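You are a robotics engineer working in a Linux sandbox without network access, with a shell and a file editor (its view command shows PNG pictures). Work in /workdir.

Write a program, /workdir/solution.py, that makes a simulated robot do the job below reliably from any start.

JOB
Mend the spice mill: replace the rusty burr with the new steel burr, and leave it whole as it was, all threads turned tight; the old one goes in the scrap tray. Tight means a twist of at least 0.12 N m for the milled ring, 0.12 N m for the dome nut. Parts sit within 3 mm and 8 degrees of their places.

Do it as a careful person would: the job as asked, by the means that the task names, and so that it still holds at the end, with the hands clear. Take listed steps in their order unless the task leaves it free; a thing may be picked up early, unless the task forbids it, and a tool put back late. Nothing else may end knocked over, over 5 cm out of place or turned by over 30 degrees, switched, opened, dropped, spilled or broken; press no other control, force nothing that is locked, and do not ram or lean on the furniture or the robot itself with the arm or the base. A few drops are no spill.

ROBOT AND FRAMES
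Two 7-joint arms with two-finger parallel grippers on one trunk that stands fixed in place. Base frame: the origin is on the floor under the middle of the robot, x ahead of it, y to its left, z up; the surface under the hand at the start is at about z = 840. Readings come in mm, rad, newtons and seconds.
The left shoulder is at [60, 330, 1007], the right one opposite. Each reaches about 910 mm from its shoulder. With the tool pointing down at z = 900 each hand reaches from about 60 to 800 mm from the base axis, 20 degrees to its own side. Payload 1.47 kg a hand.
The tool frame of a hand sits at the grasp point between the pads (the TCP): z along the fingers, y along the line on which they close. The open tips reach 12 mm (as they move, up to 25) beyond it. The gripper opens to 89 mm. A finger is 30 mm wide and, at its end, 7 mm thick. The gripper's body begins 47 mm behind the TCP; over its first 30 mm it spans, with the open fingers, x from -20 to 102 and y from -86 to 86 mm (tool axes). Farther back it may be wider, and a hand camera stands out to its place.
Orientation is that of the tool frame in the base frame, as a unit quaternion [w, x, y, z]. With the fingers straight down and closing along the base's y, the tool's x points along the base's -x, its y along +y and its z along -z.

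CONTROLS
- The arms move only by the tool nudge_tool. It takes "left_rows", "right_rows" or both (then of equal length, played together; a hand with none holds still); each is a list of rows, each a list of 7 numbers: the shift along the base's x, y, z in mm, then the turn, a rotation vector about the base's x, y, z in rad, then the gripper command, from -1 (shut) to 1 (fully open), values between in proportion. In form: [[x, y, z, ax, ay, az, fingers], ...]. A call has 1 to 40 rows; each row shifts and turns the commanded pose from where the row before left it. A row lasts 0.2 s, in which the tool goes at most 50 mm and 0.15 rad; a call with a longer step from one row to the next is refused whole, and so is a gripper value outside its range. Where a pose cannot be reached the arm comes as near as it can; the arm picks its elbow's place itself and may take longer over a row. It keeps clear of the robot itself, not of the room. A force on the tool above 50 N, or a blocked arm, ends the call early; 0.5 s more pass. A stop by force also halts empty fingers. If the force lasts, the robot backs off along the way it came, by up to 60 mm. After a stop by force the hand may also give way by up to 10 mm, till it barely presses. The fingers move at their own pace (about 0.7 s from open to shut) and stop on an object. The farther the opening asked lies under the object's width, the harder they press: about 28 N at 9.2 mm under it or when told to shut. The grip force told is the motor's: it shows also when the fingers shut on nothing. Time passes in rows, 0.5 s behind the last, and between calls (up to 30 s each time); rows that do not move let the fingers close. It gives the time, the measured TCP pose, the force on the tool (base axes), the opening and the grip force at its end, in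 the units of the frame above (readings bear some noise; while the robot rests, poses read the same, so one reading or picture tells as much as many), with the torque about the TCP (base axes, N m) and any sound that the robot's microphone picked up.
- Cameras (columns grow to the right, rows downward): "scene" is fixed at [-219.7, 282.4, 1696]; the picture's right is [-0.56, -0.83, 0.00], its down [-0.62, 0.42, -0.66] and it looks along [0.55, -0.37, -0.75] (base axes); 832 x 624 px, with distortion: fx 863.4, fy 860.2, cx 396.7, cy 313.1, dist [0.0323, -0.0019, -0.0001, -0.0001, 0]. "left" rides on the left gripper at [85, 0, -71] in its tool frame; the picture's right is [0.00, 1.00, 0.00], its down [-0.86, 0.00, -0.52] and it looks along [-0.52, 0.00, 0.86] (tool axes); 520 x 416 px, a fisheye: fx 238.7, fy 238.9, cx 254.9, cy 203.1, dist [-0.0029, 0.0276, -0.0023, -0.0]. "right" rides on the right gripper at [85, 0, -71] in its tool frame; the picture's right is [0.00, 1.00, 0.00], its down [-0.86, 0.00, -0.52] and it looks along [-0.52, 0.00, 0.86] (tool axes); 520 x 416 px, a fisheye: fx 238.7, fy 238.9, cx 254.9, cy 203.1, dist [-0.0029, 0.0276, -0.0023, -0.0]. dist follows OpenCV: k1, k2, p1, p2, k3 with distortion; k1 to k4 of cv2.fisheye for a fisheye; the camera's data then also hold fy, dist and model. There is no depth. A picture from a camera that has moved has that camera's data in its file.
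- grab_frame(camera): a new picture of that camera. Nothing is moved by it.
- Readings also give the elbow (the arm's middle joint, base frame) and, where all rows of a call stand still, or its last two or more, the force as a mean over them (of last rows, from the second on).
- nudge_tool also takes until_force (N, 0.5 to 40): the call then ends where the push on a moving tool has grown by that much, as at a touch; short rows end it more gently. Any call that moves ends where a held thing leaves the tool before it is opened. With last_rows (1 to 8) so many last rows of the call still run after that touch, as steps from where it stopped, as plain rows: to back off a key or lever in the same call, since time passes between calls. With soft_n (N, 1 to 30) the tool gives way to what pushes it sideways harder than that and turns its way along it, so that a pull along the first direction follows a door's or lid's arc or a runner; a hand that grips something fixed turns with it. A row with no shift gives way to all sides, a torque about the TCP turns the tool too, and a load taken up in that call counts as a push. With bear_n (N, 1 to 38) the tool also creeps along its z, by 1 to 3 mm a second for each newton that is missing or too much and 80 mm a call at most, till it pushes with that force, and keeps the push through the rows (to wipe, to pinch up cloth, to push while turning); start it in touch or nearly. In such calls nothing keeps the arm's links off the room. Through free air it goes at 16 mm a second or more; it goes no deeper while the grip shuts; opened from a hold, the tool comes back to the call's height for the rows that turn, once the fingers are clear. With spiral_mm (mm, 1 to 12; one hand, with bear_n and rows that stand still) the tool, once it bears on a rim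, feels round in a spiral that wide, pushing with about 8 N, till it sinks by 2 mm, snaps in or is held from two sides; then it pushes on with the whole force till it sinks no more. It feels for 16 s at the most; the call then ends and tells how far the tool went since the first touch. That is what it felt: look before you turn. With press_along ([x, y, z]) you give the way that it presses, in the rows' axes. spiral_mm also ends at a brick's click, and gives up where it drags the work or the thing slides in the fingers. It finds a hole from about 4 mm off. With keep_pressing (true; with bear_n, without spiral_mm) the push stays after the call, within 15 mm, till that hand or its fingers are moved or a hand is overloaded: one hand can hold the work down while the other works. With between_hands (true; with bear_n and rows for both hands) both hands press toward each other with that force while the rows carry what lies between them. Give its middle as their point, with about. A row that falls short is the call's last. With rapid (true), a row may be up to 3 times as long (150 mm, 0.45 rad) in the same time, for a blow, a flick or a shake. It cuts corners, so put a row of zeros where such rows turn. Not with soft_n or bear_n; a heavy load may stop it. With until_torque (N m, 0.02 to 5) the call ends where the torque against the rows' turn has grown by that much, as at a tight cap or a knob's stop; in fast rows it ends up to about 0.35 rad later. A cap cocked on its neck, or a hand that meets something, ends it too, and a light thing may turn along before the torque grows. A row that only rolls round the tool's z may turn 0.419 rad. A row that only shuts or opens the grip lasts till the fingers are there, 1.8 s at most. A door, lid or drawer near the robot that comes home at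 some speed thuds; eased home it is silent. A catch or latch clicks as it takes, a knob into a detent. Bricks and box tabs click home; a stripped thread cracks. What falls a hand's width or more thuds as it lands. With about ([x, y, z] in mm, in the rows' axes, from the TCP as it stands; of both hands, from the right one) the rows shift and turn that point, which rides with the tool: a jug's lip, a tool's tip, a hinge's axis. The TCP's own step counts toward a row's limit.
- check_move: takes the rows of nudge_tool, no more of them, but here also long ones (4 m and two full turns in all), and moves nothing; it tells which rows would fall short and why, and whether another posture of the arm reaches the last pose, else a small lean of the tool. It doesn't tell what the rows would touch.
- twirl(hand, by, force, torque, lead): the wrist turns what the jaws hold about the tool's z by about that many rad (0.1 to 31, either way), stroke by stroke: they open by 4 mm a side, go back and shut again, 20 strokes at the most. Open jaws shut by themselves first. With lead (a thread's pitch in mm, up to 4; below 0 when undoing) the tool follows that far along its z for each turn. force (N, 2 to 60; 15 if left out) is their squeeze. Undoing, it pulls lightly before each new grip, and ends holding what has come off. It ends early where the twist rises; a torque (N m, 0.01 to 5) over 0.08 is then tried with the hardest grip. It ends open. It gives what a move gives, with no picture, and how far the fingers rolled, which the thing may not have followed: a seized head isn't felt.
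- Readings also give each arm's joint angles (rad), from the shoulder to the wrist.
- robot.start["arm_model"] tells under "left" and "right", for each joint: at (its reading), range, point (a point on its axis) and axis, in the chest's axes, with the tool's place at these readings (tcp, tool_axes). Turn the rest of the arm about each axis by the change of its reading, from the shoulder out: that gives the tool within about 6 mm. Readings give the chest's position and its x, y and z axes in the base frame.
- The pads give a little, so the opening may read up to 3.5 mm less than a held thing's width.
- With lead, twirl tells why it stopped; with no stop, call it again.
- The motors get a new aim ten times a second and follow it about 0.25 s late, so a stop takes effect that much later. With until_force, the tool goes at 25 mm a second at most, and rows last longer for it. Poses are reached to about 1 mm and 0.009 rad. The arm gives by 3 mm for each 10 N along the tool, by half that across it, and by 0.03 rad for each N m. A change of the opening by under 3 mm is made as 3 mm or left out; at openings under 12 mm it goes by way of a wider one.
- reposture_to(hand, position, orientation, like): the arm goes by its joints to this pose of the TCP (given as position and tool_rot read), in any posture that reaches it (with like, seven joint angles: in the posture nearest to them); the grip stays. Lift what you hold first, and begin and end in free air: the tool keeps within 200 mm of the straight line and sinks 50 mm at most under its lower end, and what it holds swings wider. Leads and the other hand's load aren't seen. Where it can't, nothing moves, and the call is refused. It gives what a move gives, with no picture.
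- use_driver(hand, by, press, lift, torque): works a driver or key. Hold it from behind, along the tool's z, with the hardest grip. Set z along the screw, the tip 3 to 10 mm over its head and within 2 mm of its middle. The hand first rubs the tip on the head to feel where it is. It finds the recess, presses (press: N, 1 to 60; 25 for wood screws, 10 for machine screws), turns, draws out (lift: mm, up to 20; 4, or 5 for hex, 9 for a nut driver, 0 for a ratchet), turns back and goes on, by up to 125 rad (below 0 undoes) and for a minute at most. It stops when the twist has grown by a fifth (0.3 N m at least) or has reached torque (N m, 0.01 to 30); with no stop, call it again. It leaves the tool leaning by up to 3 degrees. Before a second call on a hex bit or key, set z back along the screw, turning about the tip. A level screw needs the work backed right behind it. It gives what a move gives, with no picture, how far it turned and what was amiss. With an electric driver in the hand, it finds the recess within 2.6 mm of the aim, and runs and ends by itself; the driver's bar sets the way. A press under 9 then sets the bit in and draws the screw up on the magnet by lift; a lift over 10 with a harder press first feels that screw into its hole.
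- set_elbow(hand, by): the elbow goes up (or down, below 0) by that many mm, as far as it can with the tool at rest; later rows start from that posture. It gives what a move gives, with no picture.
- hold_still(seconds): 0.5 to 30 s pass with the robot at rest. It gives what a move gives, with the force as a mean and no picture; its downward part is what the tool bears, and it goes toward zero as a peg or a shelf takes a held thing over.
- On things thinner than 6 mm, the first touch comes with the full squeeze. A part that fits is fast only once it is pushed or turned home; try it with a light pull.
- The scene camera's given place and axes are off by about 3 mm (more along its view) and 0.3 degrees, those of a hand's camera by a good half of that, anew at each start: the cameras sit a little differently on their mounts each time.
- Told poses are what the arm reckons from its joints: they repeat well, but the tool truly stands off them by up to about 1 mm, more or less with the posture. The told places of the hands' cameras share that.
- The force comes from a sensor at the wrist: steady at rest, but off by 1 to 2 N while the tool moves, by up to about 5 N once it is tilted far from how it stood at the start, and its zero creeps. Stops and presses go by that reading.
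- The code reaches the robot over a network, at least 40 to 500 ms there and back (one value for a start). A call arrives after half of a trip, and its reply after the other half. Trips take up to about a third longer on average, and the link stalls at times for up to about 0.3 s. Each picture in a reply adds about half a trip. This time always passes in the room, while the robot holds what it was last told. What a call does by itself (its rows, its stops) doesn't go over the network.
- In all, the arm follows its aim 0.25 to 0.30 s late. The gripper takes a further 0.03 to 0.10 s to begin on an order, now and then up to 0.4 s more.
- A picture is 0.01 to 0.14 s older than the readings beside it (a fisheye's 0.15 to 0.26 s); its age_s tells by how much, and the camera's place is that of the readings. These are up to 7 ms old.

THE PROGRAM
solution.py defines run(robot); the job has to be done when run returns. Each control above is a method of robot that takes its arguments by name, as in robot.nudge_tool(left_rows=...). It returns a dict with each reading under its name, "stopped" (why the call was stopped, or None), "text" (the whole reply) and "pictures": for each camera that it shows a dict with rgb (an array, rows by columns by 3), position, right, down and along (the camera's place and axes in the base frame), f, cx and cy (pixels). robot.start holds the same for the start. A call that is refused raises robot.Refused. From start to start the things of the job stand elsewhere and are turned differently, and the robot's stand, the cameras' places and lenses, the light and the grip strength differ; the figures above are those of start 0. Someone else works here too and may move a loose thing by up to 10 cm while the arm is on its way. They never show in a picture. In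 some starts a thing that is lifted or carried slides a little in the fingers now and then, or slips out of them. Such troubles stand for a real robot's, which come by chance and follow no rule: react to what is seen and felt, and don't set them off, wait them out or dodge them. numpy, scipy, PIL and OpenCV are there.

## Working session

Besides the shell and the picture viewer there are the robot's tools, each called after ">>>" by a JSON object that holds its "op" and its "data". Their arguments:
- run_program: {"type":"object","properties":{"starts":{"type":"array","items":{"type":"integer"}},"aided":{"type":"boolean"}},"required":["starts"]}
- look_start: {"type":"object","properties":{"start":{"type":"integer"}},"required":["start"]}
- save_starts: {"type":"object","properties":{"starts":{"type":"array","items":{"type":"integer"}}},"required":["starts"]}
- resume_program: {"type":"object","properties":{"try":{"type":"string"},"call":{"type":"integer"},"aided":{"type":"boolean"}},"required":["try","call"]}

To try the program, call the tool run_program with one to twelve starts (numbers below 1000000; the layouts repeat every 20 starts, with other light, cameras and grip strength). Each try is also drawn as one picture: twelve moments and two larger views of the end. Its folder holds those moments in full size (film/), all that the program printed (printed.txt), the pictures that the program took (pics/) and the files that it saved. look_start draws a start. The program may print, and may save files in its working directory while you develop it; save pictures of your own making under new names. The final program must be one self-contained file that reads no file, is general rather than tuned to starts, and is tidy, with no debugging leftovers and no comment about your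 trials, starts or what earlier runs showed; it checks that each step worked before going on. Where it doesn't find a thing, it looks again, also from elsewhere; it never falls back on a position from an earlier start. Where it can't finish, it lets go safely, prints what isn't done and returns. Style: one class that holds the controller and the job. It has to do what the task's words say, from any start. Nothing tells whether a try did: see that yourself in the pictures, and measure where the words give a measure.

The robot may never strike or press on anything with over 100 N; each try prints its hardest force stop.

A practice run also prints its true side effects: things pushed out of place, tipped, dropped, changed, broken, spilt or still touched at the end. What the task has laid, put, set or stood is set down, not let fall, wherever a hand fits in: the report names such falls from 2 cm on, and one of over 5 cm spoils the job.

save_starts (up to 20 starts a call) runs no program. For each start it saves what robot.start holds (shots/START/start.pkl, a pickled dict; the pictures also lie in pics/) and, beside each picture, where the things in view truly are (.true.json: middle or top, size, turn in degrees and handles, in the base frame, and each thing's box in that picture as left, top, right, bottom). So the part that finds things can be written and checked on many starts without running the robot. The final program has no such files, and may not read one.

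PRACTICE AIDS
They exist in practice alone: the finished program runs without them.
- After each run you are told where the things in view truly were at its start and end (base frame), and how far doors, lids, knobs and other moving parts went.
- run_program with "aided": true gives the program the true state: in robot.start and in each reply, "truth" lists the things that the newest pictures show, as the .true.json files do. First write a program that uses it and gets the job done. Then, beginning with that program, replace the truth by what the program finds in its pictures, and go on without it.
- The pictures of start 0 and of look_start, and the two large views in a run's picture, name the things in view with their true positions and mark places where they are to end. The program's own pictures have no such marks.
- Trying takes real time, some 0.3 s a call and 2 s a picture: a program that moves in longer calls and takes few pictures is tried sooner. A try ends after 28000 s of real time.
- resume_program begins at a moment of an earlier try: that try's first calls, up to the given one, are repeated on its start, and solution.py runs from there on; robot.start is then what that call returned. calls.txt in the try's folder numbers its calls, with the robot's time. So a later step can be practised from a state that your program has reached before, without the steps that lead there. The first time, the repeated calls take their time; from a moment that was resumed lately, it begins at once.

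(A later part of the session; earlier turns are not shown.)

>>> {"op": "run_program", "data": {"starts": [12,14,15,19,17,16,18,21], "aided": true}}

```text
start 12: the program ran to its end; ended at 674 s after 408 calls; force stops 0; side effects: none; picture: runs/019_start12/film.png
truly, at the start (base frame, mm): new steel burr middle [265.0, -54.0, 854.0], turned 180.0 degrees; brass spacer middle [370.0, -80.0, 950.0], turned -90.0 degrees; mill hopper middle [370.0, -80.0, 943.0], turned -90.0 degrees; mill crank middle [370.0, -112.0, 1002.0], turned -90.0 degrees; milled ring middle [370.0, -80.0, 981.0], turned -90.0 degrees; dome nut middle [370.0, -80.0, 1007.0], turned -90.0 degrees; rusty burr middle [370.0, -80.0, 924.0], turned -90.0 degrees; scrap top [420.0, 90.0, 844.0], turned -90.0 degrees; scrap tray middle [420.0, 90.0, 851.0], turned -90.0 degrees; spice mill base middle [370.0, -80.0, 923.0], turned -90.0 degrees; spice mill leaflet middle [318.0, -377.0, 840.0], turned -89.0 degrees; walnut middle [602.0, 52.0, 857.0], turned -166.0 degrees; walnut middle [630.0, 104.0, 857.0], turned 86.0 degrees; nut bowl middle [630.0, 70.0, 859.0], turned 90.0 degrees
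truly, at the end (base frame, mm): new steel burr middle [361.0, -67.0, 924.0], turned 107.0 degrees; brass spacer middle [360.0, -68.0, 950.0], turned -84.0 degrees; mill hopper middle [360.0, -67.0, 943.0], turned -85.0 degrees; mill crank middle [330.0, 217.0, 856.0], turned -90.0 degrees; milled ring middle [360.0, -67.0, 988.0], turned 16.0 degrees; dome nut middle [303.0, 121.0, 850.0], turned -8.0 degrees; rusty burr middle [421.0, 89.0, 858.0], turned -90.0 degrees; scrap top [420.0, 90.0, 844.0], turned -90.0 degrees; spice mill base middle [360.0, -67.0, 923.0], turned -85.0 degrees; scrap tray middle [420.0, 90.0, 851.0], turned -90.0 degrees; walnut middle [602.0, 52.0, 857.0], turned -166.0 degrees; nut bowl middle [630.0, 70.0, 859.0], turned 90.0 degrees; walnut middle [645.0, 62.0, 859.0], turned -31.0 degrees; walnut middle [630.0, 104.0, 857.0], turned 86.0 degrees; spice mill leaflet middle [318.0, -377.0, 840.0], turned -89.0 degrees
the milled ring slipped out of the fingers; taking it again
the milled ring slipped out of the fingers; taking it again
the milled ring slipped out of the fingers; taking it again
the milled ring slipped out of the fingers; taking it again
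Stopped, as the milled ring does not get to its place. Not done: fit the milled ring; fit the crank; fit the dome nut.
END 673.9 408 gf 28.9

start 14: the program ran to its end; ended at 944 s after 493 calls; force stops 0; side effects: none; picture: runs/019_start14/film.png
truly, at the start (base frame, mm): new steel burr middle [282.0, 71.0, 854.0], turned -115.0 degrees; brass spacer middle [370.0, -180.0, 950.0], turned -90.0 degrees; mill hopper middle [370.0, -180.0, 943.0], turned -90.0 degrees; mill crank middle [370.0, -212.0, 1002.0], turned -90.0 degrees; milled ring middle [370.0, -180.0, 981.0], turned -90.0 degrees; dome nut middle [370.0, -180.0, 1007.0], turned -90.0 degrees; rusty burr middle [370.0, -180.0, 924.0], turned -90.0 degrees; scrap top [420.0, -10.0, 844.0], turned -90.0 degrees; spice mill base middle [370.0, -180.0, 923.0], turned -90.0 degrees; scrap tray middle [420.0, -10.0, 851.0], turned -90.0 degrees; walnut middle [602.0, -48.0, 857.0], turned -166.0 degrees; spice mill leaflet middle [320.0, -475.0, 840.0], turned -90.0 degrees; walnut middle [630.0, 4.0, 857.0], turned 86.0 degrees; orange half middle [600.0, 235.0, 871.0], turned 90.0 degrees; nut bowl middle [630.0, -30.0, 859.0], turned 90.0 degrees; walnut middle [645.0, -38.0, 859.0], turned -31.0 degrees
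truly, at the end (base frame, mm): new steel burr middle [369.0, -178.0, 924.0], turned -117.0 degrees; brass spacer middle [368.0, -178.0, 950.0], turned -86.0 degrees; mill hopper middle [369.0, -178.0, 943.0], turned -90.0 degrees; mill crank middle [368.0, -210.0, 1002.0], turned -92.0 degrees; milled ring middle [369.0, -177.0, 981.0], turned -27.0 degrees; dome nut middle [369.0, -177.0, 1007.0], turned -81.0 degrees; rusty burr middle [419.0, -9.0, 858.0], turned -90.0 degrees; scrap top [420.0, -10.0, 844.0], turned -90.0 degrees; spice mill base middle [369.0, -177.0, 923.0], turned -90.0 degrees; scrap tray middle [420.0, -10.0, 851.0], turned -90.0 degrees; walnut middle [602.0, -48.0, 857.0], turned -166.0 degrees; spice mill leaflet middle [320.0, -475.0, 840.0], turned -90.0 degrees; nut bowl middle [630.0, -30.0, 859.0], turned 90.0 degrees; walnut middle [645.0, -38.0, 859.0], turned -31.0 degrees; walnut middle [630.0, 4.0, 857.0], turned 86.0 degrees
the hopper slipped out of the fingers; taking it again
spiral 268; the milled ring slipped out of the fingers; taking it again
The mill is whole again with the steel burr; the rusty burr is in the scrap tray.
END 943.5 493 gf 28.8

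start 15: the program ran to its end; ended at 786 s after 402 calls; force stops 0; side effects: none; picture: runs/019_start15/film.png
truly, at the start (base frame, mm): new steel burr middle [315.0, 139.0, 854.0], turned 39.0 degrees; brass spacer middle [370.0, -130.0, 950.0], turned -90.0 degrees; mill hopper middle [370.0, -130.0, 943.0], turned -90.0 degrees; mill crank middle [370.0, -162.0, 1002.0], turned -90.0 degrees; milled ring middle [370.0, -130.0, 981.0], turned -90.0 degrees; dome nut middle [370.0, -130.0, 1007.0], turned -90.0 degrees; rusty burr middle [370.0, -130.0, 924.0], turned -90.0 degrees; scrap top [420.0, 40.0, 844.0], turned -90.0 degrees; spice mill base middle [370.0, -130.0, 923.0], turned -90.0 degrees; scrap tray middle [420.0, 40.0, 851.0], turned -90.0 degrees; walnut middle [602.0, 2.0, 857.0], turned -166.0 degrees; walnut middle [630.0, 54.0, 857.0], turned 86.0 degrees; nut bowl middle [630.0, 20.0, 859.0], turned 90.0 degrees; spice mill leaflet middle [320.0, -425.0, 840.0], turned -90.0 degrees; orange half middle [600.0, 285.0, 871.0], turned 90.0 degrees; walnut middle [645.0, 12.0, 859.0], turned -31.0 degrees
truly, at the end (base frame, mm): new steel burr middle [364.0, -126.0, 924.0], turned 39.0 degrees; brass spacer middle [365.0, -126.0, 950.0], turned -94.0 degrees; mill hopper middle [364.0, -126.0, 943.0], turned -90.0 degrees; mill crank middle [401.0, 187.0, 856.0], turned -90.0 degrees; milled ring middle [364.0, -126.0, 988.0], turned -49.0 degrees; dome nut middle [260.0, 70.0, 850.0], turned -55.0 degrees; rusty burr middle [419.0, 40.0, 858.0], turned -90.0 degrees; scrap top [420.0, 40.0, 844.0], turned -90.0 degrees; spice mill base middle [364.0, -126.0, 923.0], turned -90.0 degrees; scrap tray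 middle [420.0, 40.0, 851.0], turned -90.0 degrees; walnut middle [602.0, 2.0, 857.0], turned -166.0 degrees; nut bowl middle [630.0, 20.0, 859.0], turned 90.0 degrees; walnut middle [645.0, 12.0, 859.0], turned -31.0 degrees; spice mill leaflet middle [320.0, -425.0, 840.0], turned -90.0 degrees; walnut middle [630.0, 54.0, 857.0], turned 86.0 degrees
spiral 260; the milled ring slipped out of the fingers; taking it again
the milled ring slipped out of the fingers; taking it again
the milled ring slipped out of the fingers; taking it again
the milled ring slipped out of the fingers; taking it again
Stopped, as the milled ring does not get to its place. Not done: fit the milled ring; fit the crank; fit the dome nut.
END 785.6 402 gf 28.8

start 19: the program ran to its end; ended at 1012 s after 515 calls; force stops 0; side effects: none; picture: runs/019_start19/film.png
truly, at the start (base frame, mm): new steel burr middle [316.0, -61.0, 854.0], turned -125.0 degrees; brass spacer middle [370.0, -180.0, 950.0], turned -90.0 degrees; mill hopper middle [370.0, -180.0, 943.0], turned -90.0 degrees; mill crank middle [370.0, -212.0, 1002.0], turned -90.0 degrees; milled ring middle [370.0, -180.0, 981.0], turned -90.0 degrees; dome nut middle [370.0, -180.0, 1007.0], turned -90.0 degrees; rusty burr middle [370.0, -180.0, 924.0], turned -90.0 degrees; scrap top [420.0, -10.0, 844.0], turned -90.0 degrees; spice mill leaflet middle [313.0, -470.0, 840.0], turned -89.0 degrees; scrap tray middle [420.0, -10.0, 851.0], turned -90.0 degrees; blue rag middle [567.0, -558.0, 841.0], its own corners [[680.0, -647.0, 841.0], [658.0, -451.0, 841.0], [461.0, -472.0, 841.0], [483.0, -668.0, 841.0]], 100% lying open; spice mill base middle [370.0, -180.0, 923.0], turned -90.0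 degrees; walnut middle [602.0, -48.0, 857.0], turned -166.0 degrees; bean jug middle [755.0, -572.0, 896.0], turned -70.0 degrees; walnut middle [630.0, 4.0, 857.0], turned 86.0 degrees; nut bowl middle [630.0, -30.0, 859.0], turned 90.0 degrees
truly, at the end (base frame, mm): new steel burr middle [370.0, -180.0, 924.0], turned -123.0 degrees; brass spacer middle [370.0, -181.0, 950.0], turned -89.0 degrees; mill hopper middle [370.0, -180.0, 943.0], turned -90.0 degrees; mill crank middle [370.0, -212.0, 1002.0], turned -90.0 degrees; milled ring middle [370.0, -180.0, 981.0], turned 97.0 degrees; dome nut middle [370.0, -180.0, 1007.0], turned -33.0 degrees; rusty burr middle [419.0, -8.0, 858.0], turned -90.0 degrees; scrap top [420.0, -10.0, 844.0], turned -90.0 degrees; spice mill base middle [370.0, -180.0, 923.0], turned -90.0 degrees; scrap tray middle [420.0, -10.0, 851.0], turned -90.0 degrees; walnut middle [602.0, -48.0, 857.0], turned -166.0 degrees; spice mill leaflet middle [313.0, -470.0, 840.0], turned -89.0 degrees; nut bowl middle [630.0, -30.0, 859.0], turned 90.0 degrees; walnut middle [645.0, -38.0, 859.0], turned -31.0 degrees; walnut middle [630.0, 4.0, 857.0], turned 86.0 degrees
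spiral 255; the dome nut slipped out of the fingers; taking it again
the dome nut slipped out of the fingers; taking it again
The mill is whole again with the steel burr; the rusty burr is in the scrap tray.
END 1012.1 515 gf 22.6

start 17: the program ran to its end; ended at 699 s after 406 calls; force stops 0; side effects: none; picture: runs/019_start17/film.png
truly, at the start (base frame, mm): new steel burr middle [323.0, -187.0, 855.0], turned 69.0 degrees; brass spacer middle [370.0, -80.0, 950.0], turned -90.0 degrees; mill hopper middle [370.0, -80.0, 943.0], turned -90.0 degrees; mill crank middle [370.0, -112.0, 1002.0], turned -90.0 degrees; milled ring middle [370.0, -80.0, 981.0], turned -90.0 degrees; dome nut middle [370.0, -80.0, 1007.0], turned -90.0 degrees; rusty burr middle [370.0, -80.0, 924.0], turned -90.0 degrees; scrap top [390.0, 63.0, 844.0], turned -86.0 degrees; scrap tray middle [390.0, 63.0, 851.0], turned -86.0 degrees; spice mill base middle [370.0, -80.0, 923.0], turned -90.0 degrees; walnut middle [602.0, 52.0, 857.0], turned -166.0 degrees; spice mill leaflet middle [320.0, -375.0, 840.0], turned -90.0 degrees; walnut middle [630.0, 104.0, 857.0], turned 86.0 degrees; nut bowl middle [630.0, 70.0, 859.0], turned 90.0 degrees; walnut middle [645.0, 62.0, 859.0], turned -31.0 degrees
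truly, at the end (base frame, mm): new steel burr middle [357.0, -72.0, 924.0], turned -67.0 degrees; brass spacer middle [357.0, -73.0, 950.0], turned -108.0 degrees; mill hopper middle [357.0, -73.0, 943.0], turned -88.0 degrees; mill crank middle [371.0, 209.0, 856.0], turned -89.0 degrees; milled ring middle [357.0, -73.0, 988.0], turned -59.0 degrees; dome nut middle [258.0, 120.0, 850.0], turned -1.0 degrees; rusty burr middle [390.0, 62.0, 858.0], turned -90.0 degrees; scrap top [390.0, 63.0, 844.0], turned -86.0 degrees; spice mill base middle [357.0, -73.0, 923.0], turned -88.0 degrees; scrap tray middle [390.0, 63.0, 851.0], turned -86.0 degrees; walnut middle [602.0, 52.0, 857.0], turned -166.0 degrees; nut bowl middle [630.0, 70.0, 859.0], turned 90.0 degrees; walnut middle [645.0, 62.0, 859.0], turned -31.0 degrees; spice mill leaflet middle [320.0, -375.0, 840.0], turned -90.0 degrees; walnut middle [630.0, 104.0, 857.0], turned 86.0 degrees
the milled ring slipped out of the fingers; taking it again
the milled ring slipped out of the fingers; taking it again
the milled ring slipped out of the fingers; taking it again
the milled ring slipped out of the fingers; taking it again
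Stopped, as the milled ring does not get to its place. Not done: fit the milled ring; fit the crank; fit the dome nut.
END 698.7 406 gf 28.8

start 16: the program ran to its end; ended at 52 s after 49 calls; force stops 0; side effects: sm crank is still touched; picture: runs/019_start16/film.png
truly, at the start (base frame, mm): new steel burr middle [389.0, -198.0, 855.0], turned -144.0 degrees; brass spacer middle [370.0, -80.0, 950.0], turned -90.0 degrees; mill hopper middle [370.0, -80.0, 943.0], turned -90.0 degrees; mill crank middle [370.0, -112.0, 1002.0], turned -90.0 degrees; milled ring middle [370.0, -80.0, 981.0], turned -90.0 degrees; dome nut middle [370.0, -80.0, 1007.0], turned -90.0 degrees; rusty burr middle [370.0, -80.0, 924.0], turned -90.0 degrees; scrap top [420.0, 90.0, 844.0], turned -90.0 degrees; spice mill base middle [370.0, -80.0, 923.0], turned -90.0 degrees; scrap tray middle [420.0, 90.0, 851.0], turned -90.0 degrees; spice mill leaflet middle [320.0, -375.0, 840.0], turned -90.0 degrees; walnut middle [602.0, 52.0, 857.0], turned -166.0 degrees
truly, at the end (base frame, mm): new steel burr middle [389.0, -198.0, 855.0], turned -144.0 degrees; brass spacer middle [370.0, -80.0, 950.0], turned -90.0 degrees; mill hopper middle [370.0, -80.0, 943.0], turned -90.0 degrees; mill crank middle [370.0, -112.0, 1002.0], turned -90.0 degrees; milled ring middle [370.0, -80.0, 981.0], turned -90.0 degrees; dome nut middle [370.0, -80.0, 1007.0], turned -90.0 degrees; rusty burr middle [370.0, -80.0, 924.0], turned -90.0 degrees; scrap top [420.0, 90.0, 844.0], turned -90.0 degrees; spice mill base middle [370.0, -80.0, 923.0], turned -90.0 degrees; spice mill leaflet middle [320.0, -375.0, 840.0], turned -90.0 degrees; scrap tray middle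 [420.0, 90.0, 851.0], turned -90.0 degrees; blue rag middle [567.0, -458.0, 841.0], its own corners [[680.0, -547.0, 841.0], [658.0, -351.0, 841.0], [461.0, -372.0, 841.0], [483.0, -568.0, 841.0]], 100% lying open; walnut middle [602.0, 52.0, 857.0], turned -166.0 degrees; dry crust middle [746.0, -165.0, 855.0], turned -58.0 degrees; nut bowl middle [630.0, 70.0, 859.0], turned 90.0 degrees; walnut middle [645.0, 62.0, 859.0], turned -31.0 degrees
CRASH 49 45.6 StopIteration()

start 18: the program ran to its end; ended at 833 s after 498 calls; force stops 0; side effects: none; picture: runs/019_start18/film.png
truly, at the start (base frame, mm): new steel burr middle [347.0, 45.0, 854.0], turned 140.0 degrees; brass spacer middle [470.0, 20.0, 950.0], turned -90.0 degrees; mill hopper middle [470.0, 20.0, 943.0], turned -90.0 degrees; mill crank middle [470.0, -13.0, 1002.0], turned -90.0 degrees; milled ring middle [470.0, 20.0, 981.0], turned -90.0 degrees; dome nut middle [470.0, 20.0, 1007.0], turned -90.0 degrees; rusty burr middle [470.0, 20.0, 924.0], turned -90.0 degrees; scrap top [446.0, 238.0, 844.0], turned 4.0 degrees; scrap tray middle [446.0, 238.0, 851.0], turned 4.0 degrees; spice mill base middle [470.0, 20.0, 923.0], turned -90.0 degrees; spice mill leaflet middle [420.0, -275.0, 840.0], turned -90.0 degrees
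truly, at the end (base frame, mm): new steel burr middle [468.0, 24.0, 924.0], turned 124.0 degrees; brass spacer middle [468.0, 24.0, 950.0], turned -90.0 degrees; mill hopper middle [468.0, 24.0, 943.0], turned -90.0 degrees; mill crank middle [467.0, -10.0, 1001.0], turned -91.0 degrees; milled ring middle [468.0, 24.0, 981.0], turned -154.0 degrees; dome nut middle [468.0, 24.0, 1013.0], turned -50.0 degrees; rusty burr middle [445.0, 238.0, 858.0], turned -90.0 degrees; scrap top [446.0, 238.0, 844.0], turned 4.0 degrees; spice mill base middle [468.0, 24.0, 923.0], turned -90.0 degrees; scrap tray middle [446.0, 238.0, 851.0], turned 4.0 degrees; walnut middle [702.0, 152.0, 857.0], turned -166.0 degrees; nut bowl middle [730.0, 170.0, 859.0], turned 90.0 degrees; walnut middle [745.0, 161.0, 859.0], turned -31.0 degrees; walnut middle [730.0, 203.0, 857.0], turned 86.0 degrees; spice mill leaflet middle [420.0, -275.0, 840.0], turned -90.0 degrees
spiral 247; spiral 378; the dome nut slipped out of the fingers; taking it again
the dome nut slipped out of the fingers; taking it again
the dome nut slipped out of the fingers; taking it again
the dome nut slipped out of the fingers; taking it again
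Stopped, as the dome nut does not get to its place. Not done: fit the dome nut.
END 833.2 498 gf 22.7

start 21: the program ran to its end; ended at 1136 s after 614 calls; force stops 0; side effects: none; picture: runs/019_start21/film.png
truly, at the start (base frame, mm): new steel burr middle [313.0, -75.0, 854.0], turned -176.0 degrees; brass spacer middle [370.0, -180.0, 950.0], turned -90.0 degrees; mill hopper middle [370.0, -180.0, 943.0], turned -90.0 degrees; mill crank middle [370.0, -213.0, 1002.0], turned -90.0 degrees; milled ring middle [370.0, -180.0, 981.0], turned -90.0 degrees; dome nut middle [370.0, -180.0, 1007.0], turned -90.0 degrees; rusty burr middle [370.0, -180.0, 924.0], turned -90.0 degrees; scrap top [326.0, 55.0, 844.0], turned 42.0 degrees; spice mill base middle [370.0, -180.0, 923.0], turned -90.0 degrees; scrap tray middle [326.0, 55.0, 851.0], turned 42.0 degrees; spice mill leaflet middle [320.0, -470.0, 840.0], turned -89.0 degrees
truly, at the end (base frame, mm): new steel burr middle [369.0, -179.0, 924.0], turned -166.0 degrees; brass spacer middle [369.0, -179.0, 950.0], turned -87.0 degrees; mill hopper middle [369.0, -179.0, 943.0], turned -89.0 degrees; mill crank middle [368.0, -211.0, 1002.0], turned -94.0 degrees; milled ring middle [370.0, -179.0, 981.0], turned -176.0 degrees; dome nut middle [370.0, -179.0, 1007.0], turned 152.0 degrees; rusty burr middle [325.0, 54.0, 858.0], turned -90.0 degrees; scrap top [326.0, 55.0, 844.0], turned 42.0 degrees; spice mill base middle [370.0, -179.0, 923.0], turned -89.0 degrees; scrap tray middle [326.0, 55.0, 851.0], turned 42.0 degrees; walnut middle [602.0, -48.0, 857.0], turned -166.0 degrees; spice mill leaflet middle [320.0, -470.0, 840.0], turned -89.0 degrees; nut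 bowl middle [630.0, -30.0, 859.0], turned 90.0 degrees; walnut middle [645.0, -39.0, 859.0], turned -31.0 degrees; walnut middle [630.0, 3.0, 857.0], turned 86.0 degrees
spiral 298; the hopper slipped out of the fingers; taking it again
the milled ring slipped out of the fingers; taking it again
the milled ring slipped out of the fingers; taking it again
the milled ring slipped out of the fingers; taking it again
The mill is whole again with the steel burr; the rusty burr is in the scrap tray.
END 1135.5 614 gf 21.8
```

```bash
cd /workdir/runs; grep -n "RAISED" 019_start12/log.txt | head -3; awk '/thread_onto_spindle.*TRUE/{c++} c>=4' 019_start12/log.txt | head -40 | cut -c1-220; echo; tail -32 019_start16/log.txt | cut -c1-250
```

```text
386:   ## free_spot RAISED InterruptedError('the milled ring slipped out of the fingers')
418:   ## free_spot RAISED InterruptedError('the milled ring slipped out of the fingers')
452:   ## free_spot RAISED InterruptedError('the milled ring slipped out of the fingers')
   ## thread_onto_spindle -> True axis [370.3 -79.8] TRUE [370, -80] y-5 t0 z983 
313 515.8 start_thread<fit p 370.1 -80.2 1010.3 F 0.2 0.2 -2.6 tz 0.02 w 31.6 q 1.86 -0.81 
314 518.0 start_thread<fit p 369.9 -79.8 1011.5 F -0.9 0.5 -0.4 tz -0.32 w 31.2 q 2.12 1.89 
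315 519.2 start_thread<fit p 369.9 -79.9 1011.5 F -1.8 1.1 3.2 tz -0.33 w 31.2 q 2.12 1.9 
316 526.1 stroke<start_thread p 369.9 -80.1 1010.5 F -0.7 0.8 2.3 tz -0.01 w 31.2 q 1.7 -1.84 
317 527.5 on_thread<start_thread p 370.0 -80.1 1010.5 F -2.8 1.0 -1.4 tz 0.0 w 31.2 q 1.7 -1.84 
   ## start_thread milled ring -0.59 -> False axis [370.3 -79.8] TRUE [370, -80] y123 t0 z983 
318 528.6 fit<carry p 370.2 -79.9 1010.7 F -1.3 0.1 -1.1 tz -0.01 w 31.2 q 1.69 -1.84 stopped in row 3: FORCE
320 529.8 rise<travel p 371.3 -80.0 1056.4 F -0.7 0.6 -0.2 tz 0.0 w 0.0 q 1.68 -1.83 stopped in row 2: the held thing left the tool
   ## free_spot RAISED InterruptedError('the milled ring slipped out of the fingers')
321 531.9 after_slip<carry p 371.4 -79.8 1056.1 F -0.5 0.4 -0.2 tz 0.01 w 46.0 q 1.67 -1.84 
322 532.7 after_slip<carry p 371.4 -79.8 1056.2 F -0.5 0.4 -0.2 tz 0.0 w 46.0 q 1.67 -1.84 
   ## after_slip -> None axis [370.3 -79.8] TRUE [368, -76] y-88 t0 z840 
323 535.1 travel<mill_from_above p 370.1 -79.7 1076.2 F -0.9 0.1 -0.2 tz 0.01 w 60.0 q 1.75 -0.76 
324 536.1 mill_from_above<watch_mill p 370.1 -79.8 1076.6 F -0.8 0.2 0.0 tz 0.01 w 60.0 q 1.75 -0.76 
325 536.1 PIC 28 mill_from_above<watch_mill<locate
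   ## mill_from_above [370.3 -79.8] -> [pic S(0.73 [368.8 -76.1 910. ] h92.3 t0)] axis [370.3 -79.8] TRUE [368, -76] y-88 t0 z840 
   ## locate milled ring -> S(0.73 [368.8 -76.1 983.5] h92.3 t0) axis [368.8 -76.1] TRUE [368, -76] y129 t0 z983 
326 537.5 travel<grip p 369.2 -76.0 1026.6 F -0.7 0.6 0.2 tz 0.0 w 46.0 q 1.75 -0.75 
327 538.9 grip<take p 368.7 -76.3 1009.5 F -0.8 0.0 -0.2 tz 0.01 w 46.0 q 1.75 -0.76 
328 540.7 shut_on<grip p 368.5 -76.3 1009.8 F -0.9 0.1 -0.2 tz 0.02 w 31.2 q 1.75 -0.76 
   ## grip milled ring S(0.73 [368.8 -76.1 983.5] h92.3 t0) [1.57] -> True axis [368.8 -76.1] TRUE [368, -76] y129 t0 z983 
329 543.3 regrip<unscrew p 368.0 -76.1 1009.4 F -0.9 0.5 -0.3 tz 0.01 w 41.6 q 1.66 -2.18 
330 544.7 shut_on<regrip p 368.0 -76.5 1009.4 F -0.3 -0.3 -0.2 tz 0.02 w 31.2 q 1.66 -2.18 
331 548.0 stroke<unscrew p 368.5 -76.1 1010.3 F -0.9 0.5 -0.5 tz 0.01 w 31.2 q 2.11 1.98 
332 549.4 on_thread<unscrew p 368.5 -76.0 1013.2 F -0.7 0.5 -0.5 tz 0.01 w 31.2 q 2.11 1.98 
333 551.2 take<carry p 368.1 -76.2 1041.1 F -0.9 0.3 -0.6 tz 0.02 w 31.2 q 2.11 2.0 
334 552.2 rise<travel p 368.3 -76.5 1055.4 F -0.4 0.2 -0.7 tz 0.0 w 31.2 q 2.1 2.01 
335 554.8 travel<fit p 368.3 -76.2 1054.9 F -0.7 0.3 -0.6 tz 0.01 w 31.2 q 1.74 -0.74 
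336 555.6 travel<fit p 368.3 -76.0 1045.3 F -0.5 0.4 -0.3 tz 0.01 w 31.2 q 1.74 -0.74 
337 557.0 fit<carry p 368.3 -76.0 1045.5 F -0.6 0.4 -0.4 tz 0.01 w 31.2 q 1.74 -0.74 
338 560.9 thread_onto_spindle<fit p 368.4 -77.1 1010.4 F -0.3 -0.3 -0.2 tz 0.01 w 31.2 q 1.79 -0.76 stopped in row 16: FORCE
   ## thread_onto_spindle -> True axis [368.5 -76.3] TRUE [368, -76] y-149 t0 z983 
339 561.7 start_thread<fit p 368.4 -77.0 1010.4 F 0.5 -2.6 -2.4 tz 0.02 w 31.2 q 1.79 -0.76 
340 563.9 start_thread<fit p 368.6 -76.5 1011.8 F 1.3 -1.5 0.8 tz -0.23 w 31.6 q 2.12 2.0 
341 565.2 start_thread<fit p 368.6 -76.5 1011.8 F -1.0 -1.0 3.6 tz -0.16 w 31.6 q 2.12 2.0 
342 570.4 stroke<start_thread p 368.4 -76.4 1011.1 F -0.9 -1.8 3.8 tz 0.03 w 31.6 q 1.68 -1.97 
343 571.8 on_thread<start_thread p 368.4 -76.4 1011.1 F 0.5 -3.4 -1.3 tz 0.03 w 31.6 q 1.68 -1.97 
   ## start_thread milled ring -0.45 -> False axis [368.5 -76.3] TRUE [369, -76] y-27 t0 z983 
344 573.1 fit<carry p 367.3 -74.3 1011.4 F -4.1 4.4 -0.1 tz 0.0 w 31.6 q 1.67 -1.96 stopped in row 3: FORCE

39 CHECK reaches<overviews<free_spot left hand would fall short: row 1, 2 (row 1: the arm is stretched; short by 29.0 mm and 0.0 rad; another posture of the arm reaches the last pose)
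40 CHECK reaches<overviews<free_spot left hand would fall short: row 1 (row 1: the arm is stretched; short by 29.0 mm and 0.0 rad; another posture of the arm reaches the last pose)
41 CHECK reaches<overviews<free_spot left hand would fall short: row 1 (row 1: the arm is stretched; short by 29.0 mm and 0.0 rad; another posture of the arm reaches the last pose)
42 CHECK reaches<overviews<free_spot left hand would fall short: row 1 (row 1: the arm is stretched; short by 29.0 mm and 0.0 rad; another posture of the arm reaches the last pose)
43 CHECK reaches<overviews<free_spot left hand would fall short: row 1 (row 1: the arm is stretched; short by 29.0 mm and 0.0 rad; another posture of the arm reaches the last pose)
44 CHECK reaches<overviews<free_spot left hand would fall short: row 1, 2, 3, 4, 5, 6, 7, 8 (row 1: the arm is stretched; short by 29.0 mm and 0.0 rad; no clear posture reaches the last pose from here; it does with the tool turned by [0.
45 CHECK reaches<overviews<free_spot left hand would fall short: row 1, 2, 3, 4, 5, 6, 7, 8 (row 1: the arm is stretched; short by 29.0 mm and 0.0 rad; no clear posture reaches the last pose from here; it does with the tool turned by [0.
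46 CHECK reaches<overviews<free_spot left hand would fall short: row 1 (row 1: the arm is stretched; short by 29.0 mm and 0.0 rad; another posture of the arm reaches the last pose)
47 CHECK reaches<overviews<free_spot left hand would fall short: row 1, 2 (row 1: the arm is stretched; short by 29.0 mm and 0.0 rad; another posture of the arm reaches the last pose)
48 CHECK reaches<overviews<free_spot left hand would fall short: row 1 (row 1: the arm is stretched; short by 29.0 mm and 0.0 rad; another posture of the arm reaches the last pose)
49 CHECK reaches<overviews<free_spot left hand would fall short: row 1 (row 1: the arm is stretched; short by 29.0 mm and 0.0 rad; another posture of the arm reaches the last pose)
   ## free_spot RAISED StopIteration()
Traceback (most recent call last):
  File "solution.py", line 918, in run
    job.run(); print('END', spy.clock, spy.n, 'gf', max(spy.gf))
    ~~~~~~~^^
  File "solution.py", line 847, in run
    steps[0][1]()
    ~~~~~~~~~~~^^
  File "solution.py", line 822, in <lambda>
    yield "take off the dome nut", lambda: self.take_off(NUT)
                                           ~~~~~~~~~~~~~^^^^^
  File "solution.py", line 817, in take_off
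    spot = self.free_spot(part)
  File "solution.py", line 903, in wrap
    try: r = fn(s, *a, **k)
             ~~^^^^^^^^^^^^
  File "solution.py", line 511, in free_spot
    middle, picture = next(self.overviews(self.axis + (0, 330)))
                      ~~~~^^^^^^^^^^^^^^^^^^^^^^^^^^^^^^^^^^^^^^
StopIteration
```

```bash
cd /workdir/runs; sed -n '/find_tray ->/,/^38 /p' 019_start16/log.txt | cut -c1-260; echo; grep -h "start_thread" 019_start*/log.txt | grep -B3 "##" | cut -c1-120 | head -70; for s in 14 21; do grep -B4 -A8 "RAISED.*hopper\|hopper.*RAISED" 019_start$s/log.txt | cut -c1-200 | head -30; done
```

```text
   ## find_tray -> S(1.00 [420.2  91.1 840. ] h90.0 t0) axis [370.7 -79.9] TRUE [370, -80] y-90 t0 z840 
14 26.9 travel<overviews p 371.2 49.5 1138.8 F 0.1 0.2 -0.1 tz 0.0 w 88.8 q 0.95 -0.81 
15 28.2 overviews<leads p 371.1 49.5 1138.8 F -0.1 0.0 -0.1 tz 0.0 w 88.8 q 0.95 -0.81 
16 28.2 PIC 3 overviews<leads<find
   ## scan pic steel burr [370.7  50.1 840. ] -> [S(0.52 [ 369.  -115.3  840. ] h0.0 t0) S(0.32 [447.2 125.2 840. ] h0.0 t0) S(0.28 [398.4 -59.3 840. ] h0.0 t0) S(0.26 [ 460.8 -138.8  840. ] h0.0 t0)] axis [370.7 -79.9] TRUE [389, -198] y-144 t0 z841 
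18 31.4 travel<overviews p 351.4 -170.7 1138.6 F 0.2 -0.2 0.0 tz 0.01 w 88.8 q 1.11 -0.56 
19 32.7 overviews<leads p 351.7 -170.3 1139.1 F -0.1 -0.1 -0.2 tz 0.0 w 88.8 q 1.11 -0.56 
20 32.7 PIC 4 overviews<leads<find
   ## scan pic steel burr [ 350.7 -169.9  840. ] -> [S(0.65 [ 390.3 -197.2  840. ] h0.0 t0) S(0.42 [388.3 -48.5 840. ] h0.0 t0) S(0.39 [ 221.6 -365.2  840. ] h0.0 t0) S(0.35 [ 312.9 -256.   840. ] h0.0 t0)] axis [370.7 -79.9] TRUE [389, -198] y-144 t0 z841 
   ## rusty pic steel burr S(0.65 [ 390.3 -197.2  840. ] h0.0 t0) -> False axis [370.7 -79.9] TRUE [389, -198] y-144 t0 z841 
   ## stance steel burr [ 390.3 -197.2  840. ] [0 0 159] -> 1.57 axis [370.7 -79.9] TRUE [389, -198] y-144 t0 z841 
22 36.0 travel<inspect p 391.4 -198.2 1066.4 F -0.1 -0.1 0.1 tz -0.01 w 88.8 q 1.07 -0.59 
23 38.0 travel<inspect p 391.5 -197.3 999.0 F -0.2 -0.5 -0.1 tz 0.0 w 88.8 q 1.08 -0.6 
24 39.2 inspect<find p 391.5 -197.3 999.0 F -0.1 -0.4 -0.1 tz -0.01 w 88.8 q 1.08 -0.6 
25 39.2 PIC 5 inspect<find<survey
   ## rusty pic steel burr S(0.65 [ 389.9 -197.2  840. ] h0.0 t0) -> False axis [370.7 -79.9] TRUE [389, -198] y-144 t0 z841 
   ## stance steel burr [ 389.9 -197.2  840. ] [0 0 94] -> 1.83 axis [370.7 -79.9] TRUE [389, -198] y-144 t0 z841 
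27 41.6 rise<travel p 391.7 -197.9 1065.3 F -0.3 -0.2 -0.3 tz 0.01 w 88.8 q 1.06 -0.59 
28 42.8 travel<inspect p 391.5 -198.1 1066.4 F -0.1 -0.1 -0.1 tz 0.0 w 88.8 q 1.07 -0.34 
29 44.4 travel<inspect p 392.0 -198.2 936.8 F 0.1 -0.4 5.3 tz 0.0 w 88.8 q 1.12 -0.36 
30 45.6 inspect<find p 391.9 -198.0 936.7 F 0.1 -0.5 5.4 tz 0.01 w 88.8 q 1.12 -0.36 
31 45.6 PIC 6 inspect<find<survey
   ## rusty pic steel burr S(0.56 [ 390.  -197.6  840. ] h0.0 t0) -> False axis [370.7 -79.9] TRUE [389, -198] y-144 t0 z841 
   ## inspect steel burr [ 390.3 -197.2] False -> S(0.56 [ 390.  -197.6  840. ] h0.0 t0) axis [370.7 -79.9] TRUE [389, -198] y-144 t0 z841 
   ## survey -> None axis [370.7 -79.9] TRUE [370, -80] y-90 t0 z840 
32 CHECK reaches<overviews<free_spot left hand would fall short: row 1 (row 1: the arm is stretched; short by 29.0 mm and 0.0 rad; another posture of the arm reaches the last pose)
33 CHECK reaches<overviews<free_spot left hand would fall short: row 1 (row 1: the arm is stretched; short by 29.0 mm and 0.0 rad; another posture of the arm reaches the last pose)
34 CHECK reaches<overviews<free_spot left hand would fall short: row 1, 2, 3 (row 1: the arm is stretched; short by 29.0 mm and 0.0 rad; another posture of the arm reaches the last pose)
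35 CHECK reaches<overviews<free_spot left hand would fall short: row 1, 2, 3 (row 1: the arm is stretched; short by 29.0 mm and 0.0 rad; another posture of the arm reaches the last pose)
36 CHECK reaches<overviews<free_spot left hand would fall short: row 1 (row 1: the arm is stretched; short by 29.0 mm and 0.0 rad; another posture of the arm reaches the last pose)
37 CHECK reaches<overviews<free_spot left hand would fall short: row 1 (row 1: the arm is stretched; short by 29.0 mm and 0.0 rad; another posture of the arm reaches the last pose)
38 CHECK reaches<overviews<free_spot left hand would fall short: row 1, 2 (row 1: the arm is stretched; short by 29.0 mm and 0.0 rad; another posture of the arm reaches the last pose)

315 519.2 start_thread<fit p 369.9 -79.9 1011.5 F -1.8 1.1 3.2 tz -0.33 w 31.2 q 2.12 1.9 
316 526.1 stroke<start_thread p 369.9 -80.1 1010.5 F -0.7 0.8 2.3 tz -0.01 w 31.2 q 1.7 -1.84 
317 527.5 on_thread<start_thread p 370.0 -80.1 1010.5 F -2.8 1.0 -1.4 tz 0.0 w 31.2 q 1.7 -1.84 
   ## start_thread milled ring -0.59 -> False axis [370.3 -79.8] TRUE [370, -80] y123 t0 z983 
--
341 565.2 start_thread<fit p 368.6 -76.5 1011.8 F -1.0 -1.0 3.6 tz -0.16 w 31.6 q 2.12 2.0 
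342 570.4 stroke<start_thread p 368.4 -76.4 1011.1 F -0.9 -1.8 3.8 tz 0.03 w 31.6 q 1.68 -1.97 
343 571.8 on_thread<start_thread p 368.4 -76.4 1011.1 F 0.5 -3.4 -1.3 tz 0.03 w 31.6 q 1.68 -1.97 
   ## start_thread milled ring -0.45 -> False axis [368.5 -76.3] TRUE [369, -76] y-27 t0 z983 
--
369 610.8 start_thread<fit p 365.7 -72.6 1011.1 F -0.7 -1.3 3.4 tz -0.21 w 31.6 q 2.04 2.11 
370 617.0 stroke<start_thread p 366.8 -71.9 1010.3 F 1.7 0.6 2.1 tz 0.01 w 31.6 q 1.6 -2.09 
371 618.4 on_thread<start_thread p 366.8 -71.9 1010.3 F 2.8 -0.9 -1.4 tz 0.01 w 31.6 q 1.6 -2.08 
   ## start_thread milled ring -0.49 -> False axis [366.  -71.9] TRUE [366, -72] y171 t0 z983 
--
399 659.0 start_thread<fit p 359.8 -69.0 1012.2 F -3.7 -0.1 3.4 tz -0.32 w 31.2 q 1.73 2.19 
400 664.4 stroke<start_thread p 360.8 -68.1 1011.1 F -1.1 -0.3 2.0 tz -0.02 w 31.2 q 1.44 -2.16 
401 665.8 on_thread<start_thread p 360.8 -68.1 1011.1 F -0.4 -0.5 -2.0 tz -0.02 w 31.2 q 1.44 -2.16 
   ## start_thread milled ring -0.62 -> False axis [360.1 -68.1] TRUE [360, -68] y11 t0 z983 
--
345 608.9 start_thread<fit p 369.4 -177.5 1013.6 F -0.5 -0.2 6.1 tz -0.06 w 31.6 q 1.8 2.02 
346 615.3 stroke<start_thread p 368.0 -178.9 1012.0 F 0.5 -5.0 2.8 tz 0.03 w 31.6 q 1.43 -1.94 
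347 616.8 on_thread<start_thread p 368.0 -178.9 1012.0 F -0.4 -4.1 0.6 tz 0.03 w 31.6 q 1.43 -1.95 
   ## start_thread milled ring 0.48 -> False axis [ 369.2 -177.1] TRUE [369, -179] y-99 t0 z983 
--
373 664.4 stroke<start_thread p 368.8 -177.0 1010.2 F 0.1 -0.9 3.8 tz 0.03 w 31.2 q 1.39 -1.97 
374 666.0 on_thread<start_thread p 368.8 -177.0 1010.2 F 0.7 -1.6 -2.2 tz 0.0 w 31.2 q 1.39 -1.97 
375 667.0 on_thread<start_thread p 368.8 -177.0 1010.2 F -0.7 0.1 1.8 tz 0.01 w 31.2 q 1.39 -1.96 
   ## start_thread milled ring 0.55 -> True axis [ 368.8 -176.9] TRUE [369, -177] y97 t0 z983 
--
453 837.3 stroke<start_thread p 369.0 -177.1 1031.8 F 0.5 -1.3 3.7 tz 0.04 w 21.2 q 1.33 -1.98 
454 838.9 on_thread<start_thread p 369.0 -177.1 1031.8 F 0.8 -1.6 -2.0 tz 0.02 w 21.2 q 1.33 -1.97 
455 840.6 on_thread<start_thread p 369.0 -177.1 1031.8 F -0.4 -0.3 4.1 tz 0.02 w 21.2 q 1.33 -1.97 
   ## start_thread dome nut 0.65 -> True axis [ 368.8 -177. ] TRUE [369, -177] y47 t0 z1003 
--
311 609.6 start_thread<fit p 369.8 -130.6 1011.0 F -1.1 0.9 3.3 tz -0.25 w 31.5 q 1.87 2.04 
312 615.2 stroke<start_thread p 371.0 -129.6 1010.0 F 0.0 3.2 2.0 tz 0.01 w 31.5 q 1.38 -1.99 
313 616.9 on_thread<start_thread p 370.9 -129.5 1010.0 F 2.3 0.6 -1.8 tz -0.01 w 31.5 q 1.38 -1.99 
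   ## start_thread milled ring -0.81 -> False axis [ 370.2 -129.8] TRUE [370, -130] y65 t0 z983 
--
340 664.3 start_thread<fit p 368.9 -126.5 1011.7 F -1.4 4.3 2.9 tz 0.0 w 31.2 q 1.75 2.09 
341 670.0 stroke<start_thread p 367.9 -127.5 1010.7 F -1.9 -0.4 2.4 tz 0.03 w 31.2 q 1.3 -2.06 
342 671.7 on_thread<start_thread p 367.9 -127.5 1010.7 F -2.1 -1.2 -1.7 tz -0.01 w 31.2 q 1.3 -2.05 
   ## start_thread milled ring -0.78 -> False axis [ 368.4 -127.8] TRUE [368, -128] y-88 t0 z983 
--
367 716.8 start_thread<fit p 367.8 -127.5 1012.0 F -1.5 0.5 2.9 tz -0.1 w 31.2 q 1.69 2.1 
368 722.5 stroke<start_thread p 368.6 -126.8 1010.9 F 2.1 0.4 2.0 tz 0.01 w 31.2 q 1.26 -2.07 
369 724.1 on_thread<start_thread p 368.6 -126.7 1010.9 F 2.5 0.2 -0.7 tz 0.0 w 31.2 q 1.26 -2.07 
   ## start_thread milled ring -0.99 -> False axis [ 368.2 -127.3] TRUE [368, -127] y112 t0 z983 
--
393 768.0 start_thread<fit p 366.4 -126.9 1011.8 F -1.2 1.2 3.0 tz -0.06 w 30.8 q 1.67 2.12 
394 773.8 stroke<start_thread p 367.6 -125.9 1010.6 F 1.5 1.0 1.8 tz -0.01 w 30.8 q 1.21 -2.08 
395 775.5 on_thread<start_thread p 367.6 -125.9 1010.6 F 2.8 0.0 -0.8 tz -0.01 w 30.8 q 1.21 -2.08 
   ## start_thread milled ring -0.98 -> False axis [ 367.  -126.4] TRUE [367, -126] y-48 t0 z983 
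--
315 542.6 start_thread<fit p 370.6 -79.7 1010.9 F 0.8 0.3 4.6 tz -0.27 w 31.4 q 1.96 2.02 
316 548.0 stroke<start_thread p 370.3 -79.9 1010.2 F -0.2 0.2 3.7 tz 0.0 w 31.4 q 2.12 -1.94 
317 549.5 on_thread<start_thread p 370.3 -79.9 1010.2 F 1.2 -0.3 -1.4 tz -0.03 w 31.4 q 2.12 -1.94 
   ## start_thread milled ring -0.18 -> False axis [370.4 -80. ] TRUE [370, -80] y118 t0 z983 
--
344 590.5 start_thread<fit p 364.3 -76.6 1011.4 F 0.6 0.6 3.8 tz -0.33 w 31.7 q 1.99 2.0 
345 596.4 stroke<start_thread p 364.2 -76.6 1010.9 F 0.6 0.3 3.7 tz 0.01 w 31.7 q 2.16 -1.91 
346 597.9 on_thread<start_thread p 364.2 -76.5 1010.9 F 1.9 -0.2 -1.5 tz -0.03 w 31.7 q 2.16 -1.91 
   ## start_thread milled ring -0.03 -> False axis [364.3 -76.3] TRUE [364, -76] y-63 t0 z983 
--
370 636.2 start_thread<fit p 362.1 -75.4 1011.9 F 0.8 0.3 4.0 tz -0.06 w 31.4 q 2.01 1.97 
371 642.3 stroke<start_thread p 362.3 -74.3 1011.0 F -0.6 2.8 3.4 tz 0.01 w 30.7 q 2.19 -1.88 
372 643.8 on_thread<start_thread p 362.3 -74.3 1011.0 F 0.2 2.7 -0.8 tz -0.01 w 30.7 q 2.19 -1.88 
   ## start_thread milled ring 0.12 -> False axis [361.7 -74.9] TRUE [361, -75] y123 t0 z983 
--
   ## grip hopper S(0.83 [ 370.2 -179.4  910. ] h90.0 t0) [1.57] -> True axis [ 370.2 -179.4] TRUE [370, -180] y-90 t0 z910 
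168 334.4 take<carry p 371.0 -179.6 1090.8 F 0.0 -0.5 -2.3 tz 0.01 w 20.0 q 1.38 -0.7 
169 335.4 rise<travel p 370.7 -179.5 1098.8 F 0.0 -0.4 -2.3 tz 0.01 w 20.0 q 1.36 -0.69 
170 338.4 travel<set_down p 369.3 260.7 1100.0 F -0.1 -0.3 0.7 tz 0.01 w 0.0 q 1.3 -0.83 heard: thud | stopped in row 11: the held thing left the tool
   ## set_down RAISED InterruptedError('the hopper slipped out of the fingers')
171 340.5 after_slip<carry p 369.3 260.3 1099.9 F -0.1 -0.5 0.6 tz 0.01 w 34.0 q 1.3 -0.83 
172 341.5 after_slip<carry p 369.3 260.3 1099.9 F -0.1 -0.5 0.6 tz 0.01 w 34.0 q 1.3 -0.83 
   ## after_slip -> None axis [ 370.3 -179.4] TRUE [370, -180] y-90 t0 z840 
   ## stance hopper [369.2 259.8 840. ] [0 0 196] -> 1.57 axis [ 370.3 -179.4] TRUE [378, 218] y-93 t0 z840 
174 342.8 travel<inspect p 369.0 259.6 1035.3 F -0.1 -0.4 0.8 tz 0.0 w 88.8 q 1.27 -0.81 
175 344.0 inspect<find p 369.2 259.8 1035.8 F -0.0 -0.5 0.8 tz 0.01 w 88.8 q 1.27 -0.81 
176 344.0 PIC 16 inspect<find<locate
   ## stance hopper [377.  221.9 840. ] [0 0 131] -> 1.57 axis [ 370.3 -179.4] TRUE [378, 218] y-93 t0 z840 
```

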